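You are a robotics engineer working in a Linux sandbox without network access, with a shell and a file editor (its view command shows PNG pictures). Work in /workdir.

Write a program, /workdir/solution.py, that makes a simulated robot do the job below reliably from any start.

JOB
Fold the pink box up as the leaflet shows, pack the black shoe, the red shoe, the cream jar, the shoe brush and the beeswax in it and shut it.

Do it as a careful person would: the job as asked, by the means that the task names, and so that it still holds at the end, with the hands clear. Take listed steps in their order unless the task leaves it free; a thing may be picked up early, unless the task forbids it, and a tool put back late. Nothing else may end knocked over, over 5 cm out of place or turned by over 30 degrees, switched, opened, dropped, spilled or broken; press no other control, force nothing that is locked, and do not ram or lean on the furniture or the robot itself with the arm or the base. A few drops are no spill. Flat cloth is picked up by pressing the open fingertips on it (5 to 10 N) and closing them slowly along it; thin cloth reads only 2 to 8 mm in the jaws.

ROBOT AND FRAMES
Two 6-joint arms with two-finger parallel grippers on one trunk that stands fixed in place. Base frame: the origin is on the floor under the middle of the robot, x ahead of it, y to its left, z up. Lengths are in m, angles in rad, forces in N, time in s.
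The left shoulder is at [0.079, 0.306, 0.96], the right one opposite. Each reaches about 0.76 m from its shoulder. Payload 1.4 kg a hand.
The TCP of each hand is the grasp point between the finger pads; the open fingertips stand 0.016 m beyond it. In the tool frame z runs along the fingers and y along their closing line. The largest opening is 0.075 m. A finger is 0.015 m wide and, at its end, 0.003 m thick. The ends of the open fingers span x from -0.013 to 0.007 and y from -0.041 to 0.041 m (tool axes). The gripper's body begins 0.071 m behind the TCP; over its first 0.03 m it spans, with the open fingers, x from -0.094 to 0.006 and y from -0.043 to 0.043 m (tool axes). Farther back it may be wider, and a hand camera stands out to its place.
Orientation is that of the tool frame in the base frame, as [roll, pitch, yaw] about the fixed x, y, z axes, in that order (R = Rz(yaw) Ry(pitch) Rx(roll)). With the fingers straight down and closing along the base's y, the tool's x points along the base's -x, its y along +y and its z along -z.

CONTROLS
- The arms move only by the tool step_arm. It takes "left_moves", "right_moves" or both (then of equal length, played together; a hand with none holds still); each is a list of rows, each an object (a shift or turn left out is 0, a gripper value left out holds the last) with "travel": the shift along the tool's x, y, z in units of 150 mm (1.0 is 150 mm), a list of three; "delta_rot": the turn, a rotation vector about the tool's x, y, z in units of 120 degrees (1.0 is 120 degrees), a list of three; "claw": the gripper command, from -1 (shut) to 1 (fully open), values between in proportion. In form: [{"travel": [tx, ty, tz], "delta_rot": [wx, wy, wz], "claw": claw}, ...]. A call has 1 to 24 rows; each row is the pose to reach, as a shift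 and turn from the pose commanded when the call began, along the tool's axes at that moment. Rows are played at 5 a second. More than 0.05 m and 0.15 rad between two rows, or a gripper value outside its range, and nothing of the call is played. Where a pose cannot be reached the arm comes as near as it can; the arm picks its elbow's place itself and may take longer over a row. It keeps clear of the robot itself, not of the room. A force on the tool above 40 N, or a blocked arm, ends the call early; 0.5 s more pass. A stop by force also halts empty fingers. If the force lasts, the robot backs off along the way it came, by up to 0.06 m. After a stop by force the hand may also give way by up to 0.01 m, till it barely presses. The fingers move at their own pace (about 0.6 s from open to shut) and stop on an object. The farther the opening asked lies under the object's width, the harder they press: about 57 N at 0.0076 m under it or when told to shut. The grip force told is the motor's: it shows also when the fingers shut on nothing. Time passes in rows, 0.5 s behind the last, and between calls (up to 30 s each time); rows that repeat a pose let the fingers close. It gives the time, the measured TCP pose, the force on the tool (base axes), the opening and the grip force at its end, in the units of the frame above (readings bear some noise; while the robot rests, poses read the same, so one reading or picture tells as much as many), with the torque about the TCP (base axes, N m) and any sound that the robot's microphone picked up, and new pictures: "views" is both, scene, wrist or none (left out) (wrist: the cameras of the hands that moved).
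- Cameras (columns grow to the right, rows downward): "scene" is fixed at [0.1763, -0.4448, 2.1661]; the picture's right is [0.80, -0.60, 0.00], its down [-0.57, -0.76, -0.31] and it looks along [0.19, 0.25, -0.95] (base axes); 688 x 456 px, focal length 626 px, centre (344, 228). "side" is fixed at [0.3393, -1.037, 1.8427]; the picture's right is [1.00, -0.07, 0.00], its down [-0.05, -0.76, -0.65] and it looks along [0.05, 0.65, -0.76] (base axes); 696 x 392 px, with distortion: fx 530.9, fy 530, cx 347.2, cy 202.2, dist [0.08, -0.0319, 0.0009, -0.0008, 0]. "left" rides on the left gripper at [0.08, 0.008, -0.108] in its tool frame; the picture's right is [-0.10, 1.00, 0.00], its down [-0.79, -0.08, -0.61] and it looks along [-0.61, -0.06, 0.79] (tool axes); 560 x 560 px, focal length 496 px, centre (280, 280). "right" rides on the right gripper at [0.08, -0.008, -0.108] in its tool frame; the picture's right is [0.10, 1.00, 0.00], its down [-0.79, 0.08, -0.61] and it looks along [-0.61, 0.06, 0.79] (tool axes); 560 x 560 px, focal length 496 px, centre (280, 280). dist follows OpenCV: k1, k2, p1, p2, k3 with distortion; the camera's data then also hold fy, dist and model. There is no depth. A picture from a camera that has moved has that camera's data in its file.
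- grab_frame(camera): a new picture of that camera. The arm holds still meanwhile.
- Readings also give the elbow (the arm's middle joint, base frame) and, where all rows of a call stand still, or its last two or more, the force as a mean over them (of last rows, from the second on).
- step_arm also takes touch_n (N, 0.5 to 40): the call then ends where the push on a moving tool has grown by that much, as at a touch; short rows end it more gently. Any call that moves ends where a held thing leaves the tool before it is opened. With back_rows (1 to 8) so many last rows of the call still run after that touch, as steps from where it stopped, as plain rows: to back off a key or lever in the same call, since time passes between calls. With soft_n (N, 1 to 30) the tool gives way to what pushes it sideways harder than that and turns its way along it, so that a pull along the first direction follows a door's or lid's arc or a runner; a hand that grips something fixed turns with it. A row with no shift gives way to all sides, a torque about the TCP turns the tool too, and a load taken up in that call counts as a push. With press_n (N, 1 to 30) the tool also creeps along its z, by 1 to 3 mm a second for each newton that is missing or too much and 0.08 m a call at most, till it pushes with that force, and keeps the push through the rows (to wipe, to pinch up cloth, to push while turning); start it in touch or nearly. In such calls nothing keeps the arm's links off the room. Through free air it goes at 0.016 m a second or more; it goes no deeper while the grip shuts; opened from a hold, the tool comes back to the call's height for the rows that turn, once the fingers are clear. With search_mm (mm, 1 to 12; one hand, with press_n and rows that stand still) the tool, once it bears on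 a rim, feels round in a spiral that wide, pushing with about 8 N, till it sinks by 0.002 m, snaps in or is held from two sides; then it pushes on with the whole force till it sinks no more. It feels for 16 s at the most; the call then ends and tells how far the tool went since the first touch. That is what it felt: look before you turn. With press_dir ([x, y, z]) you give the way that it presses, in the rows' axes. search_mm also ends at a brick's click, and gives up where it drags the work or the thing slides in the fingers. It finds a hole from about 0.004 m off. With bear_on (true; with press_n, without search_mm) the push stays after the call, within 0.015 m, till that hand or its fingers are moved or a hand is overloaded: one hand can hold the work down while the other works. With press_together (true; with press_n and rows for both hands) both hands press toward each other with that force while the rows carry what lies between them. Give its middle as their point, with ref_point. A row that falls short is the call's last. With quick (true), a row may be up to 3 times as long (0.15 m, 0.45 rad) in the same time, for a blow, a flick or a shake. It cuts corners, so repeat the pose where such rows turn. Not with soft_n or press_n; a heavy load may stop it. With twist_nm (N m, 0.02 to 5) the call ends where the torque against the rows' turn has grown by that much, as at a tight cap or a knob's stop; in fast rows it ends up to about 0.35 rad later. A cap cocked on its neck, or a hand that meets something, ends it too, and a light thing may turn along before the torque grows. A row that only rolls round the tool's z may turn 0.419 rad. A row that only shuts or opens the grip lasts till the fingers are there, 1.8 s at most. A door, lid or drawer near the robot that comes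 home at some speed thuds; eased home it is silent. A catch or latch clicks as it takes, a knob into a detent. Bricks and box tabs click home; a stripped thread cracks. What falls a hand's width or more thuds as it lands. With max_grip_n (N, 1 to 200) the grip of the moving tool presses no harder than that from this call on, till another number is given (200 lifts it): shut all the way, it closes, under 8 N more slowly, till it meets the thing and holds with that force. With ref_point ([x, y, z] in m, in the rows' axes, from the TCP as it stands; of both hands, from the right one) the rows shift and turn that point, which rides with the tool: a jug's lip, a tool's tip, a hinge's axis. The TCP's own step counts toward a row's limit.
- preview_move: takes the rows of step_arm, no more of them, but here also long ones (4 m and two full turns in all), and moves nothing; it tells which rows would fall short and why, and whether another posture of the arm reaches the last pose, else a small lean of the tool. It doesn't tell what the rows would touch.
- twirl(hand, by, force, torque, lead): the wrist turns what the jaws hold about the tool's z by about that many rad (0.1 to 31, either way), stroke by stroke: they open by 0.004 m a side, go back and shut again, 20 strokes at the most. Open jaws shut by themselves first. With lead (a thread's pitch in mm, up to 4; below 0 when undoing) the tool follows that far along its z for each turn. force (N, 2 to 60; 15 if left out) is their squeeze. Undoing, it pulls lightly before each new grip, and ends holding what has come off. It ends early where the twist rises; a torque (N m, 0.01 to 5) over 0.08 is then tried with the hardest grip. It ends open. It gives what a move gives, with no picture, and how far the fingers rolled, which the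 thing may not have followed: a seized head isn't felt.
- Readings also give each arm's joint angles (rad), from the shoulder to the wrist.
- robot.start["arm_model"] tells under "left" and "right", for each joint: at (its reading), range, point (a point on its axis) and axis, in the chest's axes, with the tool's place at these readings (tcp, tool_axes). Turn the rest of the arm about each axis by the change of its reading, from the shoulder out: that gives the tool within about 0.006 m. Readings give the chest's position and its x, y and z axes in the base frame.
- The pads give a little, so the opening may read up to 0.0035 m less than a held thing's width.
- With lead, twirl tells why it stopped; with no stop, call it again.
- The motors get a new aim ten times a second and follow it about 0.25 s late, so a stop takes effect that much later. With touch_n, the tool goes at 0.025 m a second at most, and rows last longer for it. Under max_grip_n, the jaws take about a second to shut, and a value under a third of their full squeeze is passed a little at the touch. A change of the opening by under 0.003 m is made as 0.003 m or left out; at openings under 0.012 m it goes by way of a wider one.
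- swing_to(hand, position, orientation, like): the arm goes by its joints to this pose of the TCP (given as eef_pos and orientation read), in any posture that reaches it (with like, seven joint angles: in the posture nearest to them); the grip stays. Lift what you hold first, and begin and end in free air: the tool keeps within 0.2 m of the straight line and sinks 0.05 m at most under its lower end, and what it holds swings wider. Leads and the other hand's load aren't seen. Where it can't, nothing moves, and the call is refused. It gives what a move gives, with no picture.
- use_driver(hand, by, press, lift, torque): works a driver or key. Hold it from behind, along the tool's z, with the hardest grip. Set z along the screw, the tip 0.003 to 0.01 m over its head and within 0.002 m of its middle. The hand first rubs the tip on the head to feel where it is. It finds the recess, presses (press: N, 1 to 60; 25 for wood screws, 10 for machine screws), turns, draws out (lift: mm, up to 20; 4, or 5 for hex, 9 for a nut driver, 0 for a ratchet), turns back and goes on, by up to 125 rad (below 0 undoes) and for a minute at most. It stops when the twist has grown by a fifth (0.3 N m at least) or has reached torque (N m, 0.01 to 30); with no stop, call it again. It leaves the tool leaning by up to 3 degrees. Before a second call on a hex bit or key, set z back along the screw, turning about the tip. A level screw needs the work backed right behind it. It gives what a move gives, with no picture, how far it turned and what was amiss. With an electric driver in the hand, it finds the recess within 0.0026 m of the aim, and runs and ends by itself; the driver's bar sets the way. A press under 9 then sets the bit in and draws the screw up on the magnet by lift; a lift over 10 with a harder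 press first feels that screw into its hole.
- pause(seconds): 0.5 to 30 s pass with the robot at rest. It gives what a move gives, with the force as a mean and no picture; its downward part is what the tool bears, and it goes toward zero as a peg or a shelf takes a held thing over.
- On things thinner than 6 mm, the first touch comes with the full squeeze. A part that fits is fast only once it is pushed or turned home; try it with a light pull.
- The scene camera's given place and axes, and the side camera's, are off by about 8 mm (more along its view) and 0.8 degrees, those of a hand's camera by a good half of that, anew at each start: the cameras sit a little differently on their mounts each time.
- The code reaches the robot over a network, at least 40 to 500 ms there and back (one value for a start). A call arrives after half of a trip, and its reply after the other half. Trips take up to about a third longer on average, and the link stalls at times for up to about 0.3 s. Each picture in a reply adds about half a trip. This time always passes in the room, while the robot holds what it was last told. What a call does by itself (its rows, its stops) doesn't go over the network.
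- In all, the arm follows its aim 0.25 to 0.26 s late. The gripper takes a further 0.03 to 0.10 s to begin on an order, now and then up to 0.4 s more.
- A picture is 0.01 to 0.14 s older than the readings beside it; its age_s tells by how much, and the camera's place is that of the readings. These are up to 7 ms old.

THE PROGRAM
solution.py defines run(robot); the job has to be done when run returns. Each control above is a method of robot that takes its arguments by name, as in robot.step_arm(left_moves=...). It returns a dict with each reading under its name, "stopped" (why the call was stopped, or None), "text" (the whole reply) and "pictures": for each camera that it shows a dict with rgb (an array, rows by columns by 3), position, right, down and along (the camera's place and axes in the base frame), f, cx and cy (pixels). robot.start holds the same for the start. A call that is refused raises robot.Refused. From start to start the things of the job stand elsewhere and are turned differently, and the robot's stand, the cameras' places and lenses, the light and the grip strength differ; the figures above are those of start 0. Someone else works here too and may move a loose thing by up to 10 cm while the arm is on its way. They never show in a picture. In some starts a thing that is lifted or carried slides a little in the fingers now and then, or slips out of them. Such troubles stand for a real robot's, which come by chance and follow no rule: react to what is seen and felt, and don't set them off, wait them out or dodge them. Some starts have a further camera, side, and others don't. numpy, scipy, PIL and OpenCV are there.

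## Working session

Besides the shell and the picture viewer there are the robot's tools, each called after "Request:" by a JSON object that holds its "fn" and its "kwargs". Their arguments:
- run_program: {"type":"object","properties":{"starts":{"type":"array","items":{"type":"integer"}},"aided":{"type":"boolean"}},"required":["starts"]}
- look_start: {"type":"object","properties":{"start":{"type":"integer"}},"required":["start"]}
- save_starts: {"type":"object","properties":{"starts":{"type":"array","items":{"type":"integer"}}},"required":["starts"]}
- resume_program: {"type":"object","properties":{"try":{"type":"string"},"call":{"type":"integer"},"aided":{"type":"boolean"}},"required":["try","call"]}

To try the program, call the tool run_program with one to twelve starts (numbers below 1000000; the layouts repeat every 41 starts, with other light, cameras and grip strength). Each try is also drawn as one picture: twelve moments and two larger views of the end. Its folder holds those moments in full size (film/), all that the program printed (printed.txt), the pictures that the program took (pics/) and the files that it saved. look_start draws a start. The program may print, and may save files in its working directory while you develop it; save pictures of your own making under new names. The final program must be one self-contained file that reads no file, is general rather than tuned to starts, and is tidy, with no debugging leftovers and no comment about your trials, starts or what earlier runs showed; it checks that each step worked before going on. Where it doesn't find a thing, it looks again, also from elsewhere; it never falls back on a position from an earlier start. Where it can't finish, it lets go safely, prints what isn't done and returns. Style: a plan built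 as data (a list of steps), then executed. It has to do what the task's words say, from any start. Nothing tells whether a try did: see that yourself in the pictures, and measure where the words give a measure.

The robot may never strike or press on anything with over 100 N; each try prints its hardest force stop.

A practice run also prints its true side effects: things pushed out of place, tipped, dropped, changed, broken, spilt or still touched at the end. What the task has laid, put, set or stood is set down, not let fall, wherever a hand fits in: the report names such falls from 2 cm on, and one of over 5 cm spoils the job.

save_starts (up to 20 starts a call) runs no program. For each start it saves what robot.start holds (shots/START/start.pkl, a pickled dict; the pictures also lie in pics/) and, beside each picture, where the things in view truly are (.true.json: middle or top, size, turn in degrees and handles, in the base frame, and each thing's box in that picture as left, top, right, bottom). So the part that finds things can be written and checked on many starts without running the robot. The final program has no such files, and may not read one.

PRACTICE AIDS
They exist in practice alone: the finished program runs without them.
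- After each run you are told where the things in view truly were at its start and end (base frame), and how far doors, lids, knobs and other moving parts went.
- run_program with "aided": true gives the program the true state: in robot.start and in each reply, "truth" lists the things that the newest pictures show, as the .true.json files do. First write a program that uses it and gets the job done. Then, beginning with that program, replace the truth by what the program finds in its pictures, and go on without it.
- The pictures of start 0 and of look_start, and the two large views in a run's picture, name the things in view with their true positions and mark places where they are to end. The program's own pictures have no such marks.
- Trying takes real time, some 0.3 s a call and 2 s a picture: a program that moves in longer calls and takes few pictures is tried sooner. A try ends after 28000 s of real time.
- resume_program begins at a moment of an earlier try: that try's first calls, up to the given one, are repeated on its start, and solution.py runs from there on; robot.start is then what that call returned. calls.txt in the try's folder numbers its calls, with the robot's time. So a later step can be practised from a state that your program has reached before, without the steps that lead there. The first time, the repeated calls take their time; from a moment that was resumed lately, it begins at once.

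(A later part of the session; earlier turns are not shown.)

Request:
{"fn": "run_program", "kwargs": {"starts": [33], "aided": true}}

```text
start 33: the program ran to its end; ended at 23 s after 16 calls; force stops 0; side effects: sample box is still touched; picture: runs/018_start33/film.png
truly, at the start (base frame, m): pink box middle [0.447, -0.043, 0.741], turned 13.0 degrees; black shoe middle [0.555, 0.322, 0.755], turned -141.0 degrees; pink box inside top [0.447, -0.042, 0.743], turned 13.0 degrees; red shoe middle [0.456, 0.328, 0.755], turned 173.0 degrees; cream jar middle [0.322, -0.305, 0.755], turned 114.0 degrees; shoe brush middle [0.536, -0.432, 0.753], turned 179.0 degrees; beeswax middle [0.476, -0.337, 0.751], turned 172.0 degrees; orange last forepart middle [0.376, -0.495, 0.767], turned -90.0 degrees; red last forepart middle [0.377, -0.58, 0.767], turned -90.0 degrees; pink box left lid wing middle [0.278, 0.099, 0.741], turned to 0.0 degrees (shut 90.0, open 0.0); pink box left back ear middle [0.288, 0.011, 0.741], turned to 0.0 degrees (shut 90.0, open 0.0); green last forepart middle [0.376, -0.665, 0.767], turned -90.0 degrees; pink box lid middle [0.407, 0.126, 0.741], turned to -0.0 degrees (shut 90.0, open 0.0); pink box left side middle [0.309, -0.076, 0.741], turned to 0.0 degrees (shut 90.0, open 0.0); pink box back wall middle [0.426, 0.044, 0.741], turned to -0.0 degrees (shut 90.0, open 0.0); pink box lid flap middle [0.389, 0.205, 0.741], turned to 0.0 degrees (shut 90.0, open 0.0)
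truly, at the end (base frame, m): pink box middle [0.448, -0.043, 0.741], turned 13.0 degrees; black shoe middle [0.555, 0.322, 0.755], turned -141.0 degrees; pink box inside top [0.447, -0.041, 0.743], turned 13.0 degrees; red shoe middle [0.456, 0.328, 0.755], turned 173.0 degrees; cream jar middle [0.322, -0.305, 0.755], turned 114.0 degrees; shoe brush middle [0.536, -0.432, 0.753], turned 179.0 degrees; beeswax middle [0.476, -0.337, 0.751], turned 172.0 degrees; pink box back wall middle [0.427, 0.044, 0.741], turned to 0.1 degrees (shut 90.0, open 0.0); pink box left side middle [0.309, -0.076, 0.742], turned to 0.5 degrees (shut 90.0, open 0.0); pink box front wall middle [0.468, -0.13, 0.741], turned to 0.0 degrees (shut 90.0, open 0.0); pink box left front ear middle [0.331, -0.165, 0.742], turned to -0.0 degrees (shut 90.0, open 0.0); pink box wall top middle [0.474, -0.154, 0.742], turned to -0.0 degrees (shut 90.0, open 0.0); pink box right side middle [0.586, -0.01, 0.741], turned to 0.0 degrees (shut 90.0, open 0.0); pink box inner wall middle [0.479, -0.176, 0.742], turned to -0.0 degrees (shut 90.0, open 0.0); pink box left back ear middle [0.289, 0.011, 0.742], turned to 0.0 degrees (shut 90.0, open 0.0); pink box right back ear middle [0.565, 0.076, 0.741], turned to 0.0 degrees (shut 90.0, open 0.0)
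truly, parts that move: pink box left lid wing turns from 90 (shut) to 0 (open) degrees: 0 at the start, 0 to 0 on the way, 0 at the end; pink box left back ear turns from 90 (shut) to 0 (open) degrees: 0 at the start, 0 to 0 on the way, 0 at the end; pink box lid turns from 90 (shut) to 0 (open) degrees: -0 at the start, -0 to -0 on the way, -0 at the end; pink box left side turns from 90 (shut) to 0 (open) degrees: 0 at the start, 0 to 2.1 on the way, 0.5 at the end; pink box back wall turns from 90 (shut) to 0 (open) degrees: -0 at the start, -0 to 0.1 on the way, 0.1 at the end; pink box lid flap turns from 90 (shut) to 0 (open) degrees: 0 at the start, 0 to 0 on the way, 0 at the end; pink box front wall turns from 90 (shut) to 0 (open) degrees: -0 at the start, -0 to -0 on the way, 0 at the end; pink box wall top turns from 90 (shut) to 0 (open) degrees: -0 at the start, -0 to -0 on the way, -0 at the end
hold t8 | l tip [8.2 2.8 2.2] err [ 41.3 -64.5 72.6] F [ 1. -1. 20.] g0.0 | box [ 0.447 -0.043 0.741] 13 t0  
touch[-173.7 -45.6 2.9][-1. -0. 6.] t13 | box [ 0.447 -0.043 0.741] 13 t0  
push[-158.4 -42.2 3.5][-3. -0. 3.] t15 | box [ 0.447 -0.043 0.741] 13 t0  
push[-156.4 -42.8 4.4][-7. 1. 2.] t18 | box [ 0.447 -0.043 0.741] 13 t0  
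lift[-155.4 -43.2 6.1][-8. 1. -2.] t19 | box [ 0.447 -0.043 0.741] 13 t0 SL2  
lift[-108.1 -29.5 33.2][-1. -0. -1.] t20 | box [ 0.448 -0.043 0.741] 13 t0  
lift[-103.3 -29.2 35.7][-0. -1. -0.] t22 | box [ 0.448 -0.043 0.741] 13 t0  
lift[-103.2 -29.2 35.8][-1. 0. -0.] t22 | box [ 0.448 -0.043 0.741] 13 t0
```

```bash
cd /workdir; cat > e1.py <<'E'
def run(robot):
    b=Bot(robot); o,B=b.boxframe()
    def mk(h,R,pt):
        pt=np.array(pt)
        def at(x,y,z,F=(0,0,0)):
            o,B=b.boxframe(); return loaded(h,o+B@np.array([x,y,z])/1000-R@pt,R,B@F,pt)
        def tip():
            o,B=b.boxframe(); p,R_=b.pose(h); return B.T@(p+R_@pt-o)*1000
        return at,tip
    L,tl=mk('left',B@Rx(-25)@Rz(-80)@DOWN,[0,0,0.016])
    b.swing('left',*L(30,0,120)); b.go('left',(None,None,-1),(None,),(None,))
    b.go('left',L(30,0,25),L(30,0,5)); b.go('left',L(30,0,5,(0,0,-20)),step=0.008)
    for tilt,N in ((8,4),(8,8),(30,4),(30,8)):
        at,tip=mk('right',B@Ry(-tilt)@Rz(90)@DOWN,[0,0.0375,0.016]); y=-45
        def show(): t=tip(); print('(%.1f %.1f|%.0f|%.1f)'%(t[0],t[2],(B.T@b.r['right_ft_force'])[0],b.T['pink box left side']['now']),end=' ')
        print('\n',tilt,N)
        b.swing('right',*at(-170,y,70)); b.go('right',at(-170,y,25))
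        if N==4 and tilt==8: b.look('scene')
        b.go('right',at(-166,y,3,(0,0,-2)),step=0.006); show(); z0=tip()[2]
        b.go('right',at(-160,y,z0,(3,0,-3)),step=0.004); show()
        b.go('right',at(-158,y,z0,(N,0,-3)),step=0.004); show(); x0=tip()[0]
        if N==4: b.look('right')
        for z in (0,2,4,6,8,10,13,16,20):
            b.go('right',at(x0+41-np.sqrt(41**2-z*z),y,z0+z,(N,0,0)),step=0.02); show()
            if tip()[0]>x0+15: break
        if b.T['pink box left side']['now']>30: break
        b.go('right',at(-150,y,40),at(-175,y,40)); show()
E
./mk.sh e1.py; python3 dry.py 33
```

```text
dry ok 35
```

Request:
{"fn": "run_program", "kwargs": {"starts": [33], "aided": true}}

```text
start 33: the program ran to its end; ended at 62 s after 51 calls; force stops 0; side effects: sample box is still touched; picture: runs/019_start33/film.png
truly, at the start (base frame, m): pink box middle [0.447, -0.043, 0.741], turned 13.0 degrees; black shoe middle [0.555, 0.322, 0.755], turned -141.0 degrees; pink box inside top [0.447, -0.042, 0.743], turned 13.0 degrees; red shoe middle [0.456, 0.328, 0.755], turned 173.0 degrees; cream jar middle [0.322, -0.305, 0.755], turned 114.0 degrees; shoe brush middle [0.536, -0.432, 0.753], turned 179.0 degrees; beeswax middle [0.476, -0.337, 0.751], turned 172.0 degrees; orange last forepart middle [0.376, -0.495, 0.767], turned -90.0 degrees; red last forepart middle [0.377, -0.58, 0.767], turned -90.0 degrees; pink box left lid wing middle [0.278, 0.099, 0.741], turned to 0.0 degrees (shut 90.0, open 0.0); pink box left back ear middle [0.288, 0.011, 0.741], turned to 0.0 degrees (shut 90.0, open 0.0); green last forepart middle [0.376, -0.665, 0.767], turned -90.0 degrees; pink box lid middle [0.407, 0.126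, 0.741], turned to -0.0 degrees (shut 90.0, open 0.0); pink box left side middle [0.309, -0.076, 0.741], turned to 0.0 degrees (shut 90.0, open 0.0); pink box back wall middle [0.426, 0.044, 0.741], turned to -0.0 degrees (shut 90.0, open 0.0); pink box lid flap middle [0.389, 0.205, 0.741], turned to 0.0 degrees (shut 90.0, open 0.0)
truly, at the end (base frame, m): pink box middle [0.448, -0.043, 0.741], turned 13.0 degrees; black shoe middle [0.555, 0.322, 0.755], turned -141.0 degrees; pink box inside top [0.448, -0.041, 0.743], turned 13.0 degrees; red shoe middle [0.456, 0.328, 0.755], turned 173.0 degrees; cream jar middle [0.322, -0.305, 0.755], turned 114.0 degrees; shoe brush middle [0.536, -0.432, 0.753], turned 179.0 degrees; beeswax middle [0.476, -0.337, 0.751], turned 172.0 degrees; pink box left front ear middle [0.332, -0.165, 0.742], turned to 0.1 degrees (shut 90.0, open 0.0); pink box left side middle [0.31, -0.076, 0.741], turned to 0.0 degrees (shut 90.0, open 0.0); pink box back wall middle [0.427, 0.044, 0.741], turned to 0.1 degrees (shut 90.0, open 0.0); pink box front wall middle [0.469, -0.13, 0.742], turned to 0.0 degrees (shut 90.0, open 0.0); pink box right side middle [0.587, -0.01, 0.741], turned to 0.1 degrees (shut 90.0, open 0.0); pink box wall top middle [0.475, -0.153, 0.742], turned to -0.0 degrees (shut 90.0, open 0.0); pink box right back ear middle [0.566, 0.077, 0.742], turned to 0.1 degrees (shut 90.0, open 0.0); pink box right front ear middle [0.608, -0.099, 0.742], turned to 0.0 degrees (shut 90.0, open 0.0); pink box inner wall middle [0.48, -0.176, 0.742], turned to -0.0 degrees (shut 90.0, open 0.0)
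truly, parts that move: pink box left lid wing turns from 90 (shut) to 0 (open) degrees: 0 at the start, 0 to 0 on the way, 0 at the end; pink box left back ear turns from 90 (shut) to 0 (open) degrees: 0 at the start, 0 to 0.1 on the way, 0.1 at the end; pink box lid turns from 90 (shut) to 0 (open) degrees: -0 at the start, -0 to -0 on the way, -0 at the end; pink box left side turns from 90 (shut) to 0 (open) degrees: 0 at the start, 0 to 5 on the way, 0 at the end; pink box back wall turns from 90 (shut) to 0 (open) degrees: -0 at the start, -0 to 0.1 on the way, 0.1 at the end; pink box lid flap turns from 90 (shut) to 0 (open) degrees: 0 at the start, 0 to 0 on the way, 0 at the end; pink box front wall turns from 90 (shut) to 0 (open) degrees: -0 at the start, -0 to -0 on the way, 0 at the end; pink box right side turns from 90 (shut) to 0 (open) degrees: 0 at the start, 0 to 0.1 on the way, 0.1 at the end

 8 4
(-168.0 1.4|0|0.0) (-158.1 1.5|-5|0.0) (-157.4 1.4|-4|0.0) (-157.2 1.7|-4|0.0) (-157.1 1.8|-4|0.1) (-156.8 2.1|-6|0.2) (-157.1 3.6|-5|2.4) (-146.0 6.7|-1|1.2) (-127.5 14.7|-1|1.2) (-175.2 38.1|2|1.2) 
 8 8
(-166.7 1.6|-0|1.2) (-157.8 1.6|-5|1.0) (-155.9 1.7|-8|0.9) (-155.4 2.1|-8|0.9) (-155.3 2.4|-8|1.4) (-155.3 2.7|-8|1.4) (-155.1 4.1|-10|3.8) (-154.9 4.3|-8|3.9) (-154.9 4.9|-8|4.8) (-154.8 4.9|-7|4.9) (-154.7 4.9|-8|4.9) (-155.6 4.9|-6|5.0) (-179.6 26.2|1|0.2) 
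 30 4
(-170.5 4.9|-4|0.2) (-169.5 5.0|-7|0.2) (-155.8 7.7|-3|-0.0) (-154.9 8.1|-9|-0.0) (-146.1 12.3|-1|0.0) (-134.3 17.6|0|0.0) (-172.4 39.8|3|0.0) 
 30 8
(-170.5 4.8|-3|0.0) (-158.1 6.6|-3|-0.0) (-156.2 7.2|-8|-0.0) (-154.9 8.3|-8|-0.0) (-108.6 32.3|1|0.0) (-174.0 39.4|2|0.0)
```

```bash
cd /workdir; python3 - <<'E'
import pickle,glob
from lib0 import *
L=pickle.load(open(sorted(glob.glob('runs/*/log.pkl'))[-1],'rb'))
for l in L[17:31]: print(l['q'][JI].round(3),((l['qc']-l['q'])[JI]*STIFF).round(2),l['F'],l['stop'])
E
python3 mont.py last 3 520 'pics/*right.png@1:' 'film/*@5'
```

```text
[ 0.742  0.529  2.117  0.363  1.641 -1.065] [-0.99 -0.6  -2.79 -1.76  0.57 -0.28] [-7.4, -1.5, 4.1] None
[ 0.742  0.529  2.117  0.365  1.641 -1.066] [-1.25 -1.04 -3.94 -1.68  0.66 -0.32] [-7.9, -3.0, 1.1] None
[ 0.742  0.529  2.115  0.367  1.641 -1.068] [-1.25 -1.49 -3.89 -1.63  0.66 -0.3 ] [-7.9, -2.5, 0.2] None
[ 0.742  0.527  2.114  0.368  1.641 -1.068] [-1.1  -1.6  -4.22 -1.54  0.66 -0.28] [-7.2, -2.4, -3.1] None
[ 0.742  0.529  2.105  0.382  1.642 -1.068] [-1.13 -2.16 -3.68 -1.61  0.65 -0.29] [-9.0, -5.0, -1.7] None
[ 0.742  0.527  2.105  0.382  1.642 -1.07 ] [-1.17 -2.37 -3.91 -1.53  0.65 -0.27] [-7.5, -2.4, -2.0] None
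[ 0.742  0.525  2.105  0.384  1.642 -1.07 ] [-1.22 -2.56 -4.17 -1.47  0.65 -0.28] [-7.2, -2.6, -2.5] None
[ 0.742  0.525  2.105  0.384  1.642 -1.07 ] [-1.32 -3.04 -4.65 -1.35  0.65 -0.29] [-7.1, -2.3, -2.5] None
[ 0.742  0.525  2.105  0.384  1.642 -1.07 ] [-1.46 -3.46 -5.22 -1.23  0.64 -0.31] [-7.4, -2.0, -1.8] None
[ 0.74   0.525  2.105  0.384  1.642 -1.07 ] [-1.52 -3.91 -6.15 -1.06  0.64 -0.34] [-6.3, -1.6, -2.7] None
[ 0.773  0.41   2.176  0.436  1.639 -1.033] [-0.4  -1.98 -2.84  0.6   0.04 -0.01] [1.1, 0.5, 0.0] None
[ 0.894  0.258  2.498 -0.045  1.881 -0.97 ] [ 0.14  0.31  0.47 -0.04  0.05 -0.01] [-0.2, -0.3, 2.3] None
[ 0.89   0.349  2.508 -0.126  1.874 -0.977] [-0.28  1.55  0.34 -0.2  -0.05  0.02] [-4.4, 0.5, 8.0] None
[ 0.885  0.351  2.498 -0.113  1.873 -0.983] [-1.32  1.43 -1.39 -0.73  0.08 -0.14] [-7.1, -1.0, 6.2] None
/workdir/runs/019_start33 3
```

View /workdir/v/a.png

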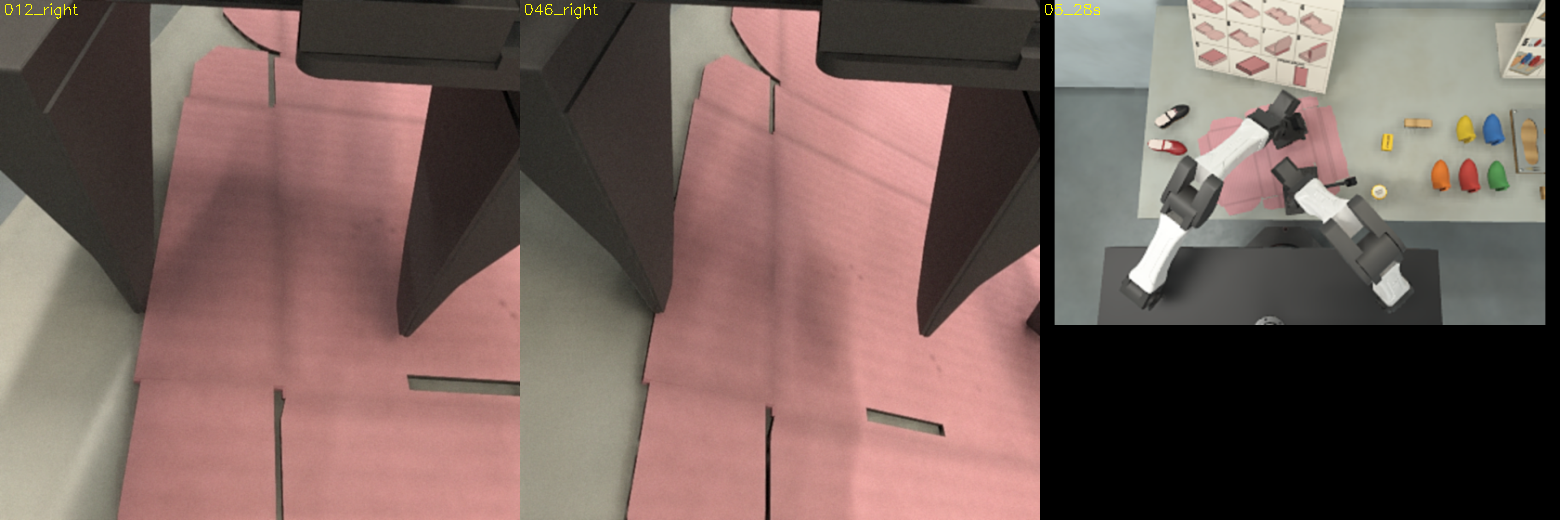

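```bash
cd /workdir; cat >> lib1.py <<'E'
_take = Bot.take
def _t(s, r):
    for l in r['text'].split('\n'):
        if not l.startswith(('left_', 'right_', 'time', 'chest', 'taken', 'left joints allow', 'right joints allow')) and l.strip(): print('  !!', l[:260])
    return _take(s, r)
Bot.take = _t
E
cat > e1.py <<'E'
def run(robot):
    b=Bot(robot); o,B=b.boxframe()
    def mk(h,R,pt):
        pt=np.array(pt)
        def at(x,y,z,F=(0,0,0)):
            o,B=b.boxframe(); return loaded(h,o+B@np.array([x,y,z])/1000-R@pt,R,B@F,pt)
        def tip():
            o,B=b.boxframe(); p,R_=b.pose(h); return B.T@(p+R_@pt-o)*1000
        return at,tip
    L,tl=mk('left',Rz(-35)@Ry(-14)@DOWN,[0,0,0.016])
    b.swing('left',*L(30,55,120)); b.go('left',(None,None,-1),(None,),(None,))
    b.go('left',L(30,55,25),L(30,55,5)); b.go('left',L(30,55,5,(0,0,-20)),step=0.008); b.show('hold',['left'])
    for tilt,N in ((8,8),):
        at,tip=mk('right',B@Ry(-tilt)@Rz(90)@DOWN,[0,0.0375,0.016]); y=-55
        def show(): t=tip(); print('(%.1f %.1f|%.0f %.0f|%.1f)'%(t[0],t[2],*(B.T@b.r['right_ft_force'])[::2],b.T['pink box left side']['now']),end=' ')
        print('\n',tilt,N)
        b.swing('right',*at(-170,y,70)); b.go('right',at(-170,y,25))
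        b.look('scene')
        b.go('right',at(-166,y,2,(0,0,-2)),step=0.006); show(); z0=tip()[2]
        b.go('right',at(-160,y,z0,(3,0,-3)),step=0.004); show()
        b.go('right',at(-158,y,z0,(N,0,-3)),step=0.004); show(); x0=tip()[0]
        for z in (0,3,6,9,12,15,18,21,24):
            b.go('right',at(x0+41-np.sqrt(41**2-z*z),y,z0+z,(N*min(1,12/(z+.1)),0,0)),step=0.02); show()
            if tip()[0]>x0+25: break
    b.look('right')
    if b.T['pink box left side']['now']<10: return
    print()
    b.go('right',at(-175,y,z0+20),step=0.005); show()
    b.go('right',at(-175,y,z0+4),step=0.005)
    b.go('right',at(-150,y,z0+6),step=0.005); show()
    for x,z in ((-135,22),(-123,26),(-110,28),(-98,28),(-90,22)):
        print(); b.go('right',at(x,y,z0+z,(2,0,0)),step=0.005); show()
        b.go('right',at(-160,y,z0+22),step=0.01); show()
    b.look('right')
    for i in range(2): b.take(robot.pause(seconds=15)); show()
    print(); b.go('right',at(-110,y,z0+28),at(-95,y,z0+22),at(-88,y,z0+5,(0,0,-3)),step=0.005); show()
    b.look('right')
    b.go('right',at(-110,y,z0+28),at(-160,y,z0+28),step=0.01); show()
    for i in range(2): b.take(robot.pause(seconds=15)); show()
    b.look('right')
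E
./mk.sh e1.py; python3 dry.py 33
```

```text
dry ok 12
```

Request:
{"fn": "run_program", "kwargs": {"starts": [33], "aided": true}}

```text
start 33: the program ran to its end; ended at 19 s after 13 calls; force stops 0; side effects: sample box is still touched; picture: runs/020_start33/film.png
truly, at the start (base frame, m): pink box middle [0.447, -0.043, 0.741], turned 13.0 degrees; black shoe middle [0.555, 0.322, 0.755], turned -141.0 degrees; pink box inside top [0.447, -0.042, 0.743], turned 13.0 degrees; red shoe middle [0.456, 0.328, 0.755], turned 173.0 degrees; cream jar middle [0.322, -0.305, 0.755], turned 114.0 degrees; shoe brush middle [0.536, -0.432, 0.753], turned 179.0 degrees; beeswax middle [0.476, -0.337, 0.751], turned 172.0 degrees; orange last forepart middle [0.376, -0.495, 0.767], turned -90.0 degrees; red last forepart middle [0.377, -0.58, 0.767], turned -90.0 degrees; pink box left lid wing middle [0.278, 0.099, 0.741], turned to 0.0 degrees (shut 90.0, open 0.0); pink box left back ear middle [0.288, 0.011, 0.741], turned to 0.0 degrees (shut 90.0, open 0.0); green last forepart middle [0.376, -0.665, 0.767], turned -90.0 degrees; pink box lid middle [0.407, 0.126, 0.741], turned to -0.0 degrees (shut 90.0, open 0.0); pink box left side middle [0.309, -0.076, 0.741], turned to 0.0 degrees (shut 90.0, open 0.0); pink box back wall middle [0.426, 0.044, 0.741], turned to -0.0 degrees (shut 90.0, open 0.0); pink box lid flap middle [0.389, 0.205, 0.741], turned to 0.0 degrees (shut 90.0, open 0.0)
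truly, at the end (base frame, m): pink box middle [0.462, -0.038, 0.741], turned 18.0 degrees; black shoe middle [0.555, 0.322, 0.755], turned -141.0 degrees; pink box inside top [0.461, -0.037, 0.743], turned 18.0 degrees; red shoe middle [0.456, 0.328, 0.755], turned 173.0 degrees; cream jar middle [0.322, -0.305, 0.755], turned 114.0 degrees; shoe brush middle [0.536, -0.432, 0.753], turned 179.0 degrees; beeswax middle [0.476, -0.337, 0.751], turned 172.0 degrees; pink box back wall middle [0.434, 0.047, 0.741], turned to 0.1 degrees (shut 90.0, open 0.0); pink box left side middle [0.326, -0.082, 0.742], turned to 0.5 degrees (shut 90.0, open 0.0); pink box left front ear middle [0.354, -0.169, 0.742], turned to -0.0 degrees (shut 90.0, open 0.0); pink box front wall middle [0.489, -0.124, 0.742], turned to -0.0 degrees (shut 90.0, open 0.0); pink box wall top middle [0.496, -0.146, 0.742], turned to -0.0 degrees (shut 90.0, open 0.0); pink box right back ear middle [0.569, 0.09, 0.742], turned to 0.3 degrees (shut 90.0, open 0.0); pink box lid middle [0.408, 0.128, 0.742], turned to -0.1 degrees (shut 90.0, open 0.0); pink box right side middle [0.597, 0.005, 0.742], turned to 0.3 degrees (shut 90.0, open 0.0); pink box inner wall middle [0.504, -0.169, 0.742], turned to -0.0 degrees (shut 90.0, open 0.0)
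truly, parts that move: pink box left lid wing turns from 90 (shut) to 0 (open) degrees: 0 at the start, 0 to 0 on the way, 0 at the end; pink box left back ear turns from 90 (shut) to 0 (open) degrees: 0 at the start, 0 to 0.1 on the way, 0.1 at the end; pink box lid turns from 90 (shut) to 0 (open) degrees: -0 at the start, -0.1 to -0 on the way, -0.1 at the end; pink box left side turns from 90 (shut) to 0 (open) degrees: 0 at the start, 0 to 2.1 on the way, 0.5 at the end; pink box back wall turns from 90 (shut) to 0 (open) degrees: -0 at the start, -0 to 0.1 on the way, 0.1 at the end; pink box lid flap turns from 90 (shut) to 0 (open) degrees: 0 at the start, 0 to 0 on the way, 0 at the end; pink box right back ear turns from 90 (shut) to 0 (open) degrees: 0 at the start, 0 to 0.3 on the way, 0.3 at the end; pink box right side turns from 90 (shut) to 0 (open) degrees: 0 at the start, 0 to 0.3 on the way, 0.3 at the end
hold t8 | l tip [27.2 56.3 1.3] err [ 37.3 -43. 60.9] F [-1. 1. 18.] g0.0 | box [ 0.447 -0.043 0.741] 13 t0  

 8 8
(-169.5 1.3|-2 3|0.1) (-164.9 1.4|-2 3|0.1) (-156.3 2.1|-8 -1|0.1) (-156.4 3.8|-7 0|2.1) (-117.7 13.1|0 -2|0.5)
```

```bash
cd /workdir
python3 - <<'E'
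s=open('e1.py').read()
s=s.replace("L(30,55","L(40,-20").replace("b.go('left',(None,None,-1),(None,),(None,))","").replace("Rz(-35)@Ry(-14)@DOWN","Rz(-35)@Ry(-25)@DOWN").replace("y=-55","y=-25").replace("(0,0,-20)","(0,0,-22)")
open('e1.py','w').write(s)
E
./mk.sh e1.py; python3 dry.py 33
```

```text
dry ok 11
```

Request:
{"fn": "run_program", "kwargs": {"starts": [33], "aided": true}}

```text
start 33: the program ran to its end; ended at 20 s after 19 calls; force stops 0; side effects: sample box is still touched; picture: runs/021_start33/film.png
truly, at the start (base frame, m): pink box middle [0.447, -0.043, 0.741], turned 13.0 degrees; black shoe middle [0.555, 0.322, 0.755], turned -141.0 degrees; pink box inside top [0.447, -0.042, 0.743], turned 13.0 degrees; red shoe middle [0.456, 0.328, 0.755], turned 173.0 degrees; cream jar middle [0.322, -0.305, 0.755], turned 114.0 degrees; shoe brush middle [0.536, -0.432, 0.753], turned 179.0 degrees; beeswax middle [0.476, -0.337, 0.751], turned 172.0 degrees; orange last forepart middle [0.376, -0.495, 0.767], turned -90.0 degrees; red last forepart middle [0.377, -0.58, 0.767], turned -90.0 degrees; pink box left lid wing middle [0.278, 0.099, 0.741], turned to 0.0 degrees (shut 90.0, open 0.0); pink box left back ear middle [0.288, 0.011, 0.741], turned to 0.0 degrees (shut 90.0, open 0.0); green last forepart middle [0.376, -0.665, 0.767], turned -90.0 degrees; pink box lid middle [0.407, 0.126, 0.741], turned to -0.0 degrees (shut 90.0, open 0.0); pink box left side middle [0.309, -0.076, 0.741], turned to 0.0 degrees (shut 90.0, open 0.0); pink box back wall middle [0.426, 0.044, 0.741], turned to -0.0 degrees (shut 90.0, open 0.0); pink box lid flap middle [0.389, 0.205, 0.741], turned to 0.0 degrees (shut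 90.0, open 0.0)
truly, at the end (base frame, m): pink box middle [0.447, -0.043, 0.741], turned 13.0 degrees; black shoe middle [0.555, 0.322, 0.755], turned -141.0 degrees; pink box inside top [0.447, -0.042, 0.743], turned 13.0 degrees; red shoe middle [0.456, 0.328, 0.755], turned 173.0 degrees; cream jar middle [0.322, -0.305, 0.755], turned 114.0 degrees; shoe brush middle [0.536, -0.432, 0.753], turned 179.0 degrees; beeswax middle [0.476, -0.337, 0.751], turned 172.0 degrees; pink box left side middle [0.309, -0.076, 0.741], turned to 0.0 degrees (shut 90.0, open 0.0); pink box front wall middle [0.468, -0.131, 0.741], turned to 0.0 degrees (shut 90.0, open 0.0); pink box left front ear middle [0.33, -0.165, 0.742], turned to 0.0 degrees (shut 90.0, open 0.0); pink box right side middle [0.585, -0.011, 0.741], turned to 0.0 degrees (shut 90.0, open 0.0); pink box wall top middle [0.473, -0.154, 0.742], turned to -0.0 degrees (shut 90.0, open 0.0); pink box back wall middle [0.426, 0.044, 0.741], turned to 0.0 degrees (shut 90.0, open 0.0); pink box inner wall middle [0.478, -0.177, 0.742], turned to -0.0 degrees (shut 90.0, open 0.0); pink box right front ear middle [0.606, -0.1, 0.742], turned to 0.0 degrees (shut 90.0, open 0.0); pink box left back ear middle [0.288, 0.011, 0.741], turned to 0.0 degrees (shut 90.0, open 0.0)
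truly, parts that move: pink box left lid wing turns from 90 (shut) to 0 (open) degrees: 0 at the start, 0 to 0 on the way, 0 at the end; pink box left back ear turns from 90 (shut) to 0 (open) degrees: 0 at the start, 0 to 0 on the way, 0 at the end; pink box lid turns from 90 (shut) to 0 (open) degrees: -0 at the start, -0 to -0 on the way, -0 at the end; pink box left side turns from 90 (shut) to 0 (open) degrees: 0 at the start, 0 to 0 on the way, 0 at the end; pink box back wall turns from 90 (shut) to 0 (open) degrees: -0 at the start, -0 to -0 on the way, 0 at the end; pink box lid flap turns from 90 (shut) to 0 (open) degrees: 0 at the start, 0 to 0 on the way, 0 at the end; pink box front wall turns from 90 (shut) to 0 (open) degrees: -0 at the start, -0 to -0 on the way, 0 at the end; pink box wall top turns from 90 (shut) to 0 (open) degrees: -0 at the start, -0 to -0 on the way, -0 at the end
hold t7 | l tip [ 33.7 -19.8 1.2] err [ 57.7 -81.1 89.4] F [-1. 2. 20.] g74.8 | box [ 0.447 -0.043 0.741] 13 t0  

 8 8
  !! right hand out of reach, approached as far as the arm can: row 1 (row 1: the arm would meet the other arm; short by 0.005 m and 0.0 rad)
(-168.9 27.8|-0 1|0.0)   !! right hand out of reach, approached as far as the arm can: row 3 (row 3: the arm would meet the other arm; short by 0.006 m and 0.017 rad)
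(-168.4 27.2|0 -0|0.0)   !! right hand out of reach, approached as far as the arm can: row 1 (row 1: the arm would meet the other arm; short by 0.004 m and 0.017 rad)
(-168.5 27.2|0 -0|0.0) (-173.3 33.5|2 -1|0.0) (-174.2 35.6|1 -1|0.0) (-174.4 37.2|-1 -0|0.0) (-173.1 40.6|-2 -1|0.0) (-172.5 43.6|1 0|0.0) (-182.6 46.2|-1 0|0.0) (-188.4 48.3|-2 0|0.0) (-191.4 50.2|0 0|0.0) (-193.6 53.7|-4 1|0.0)
```

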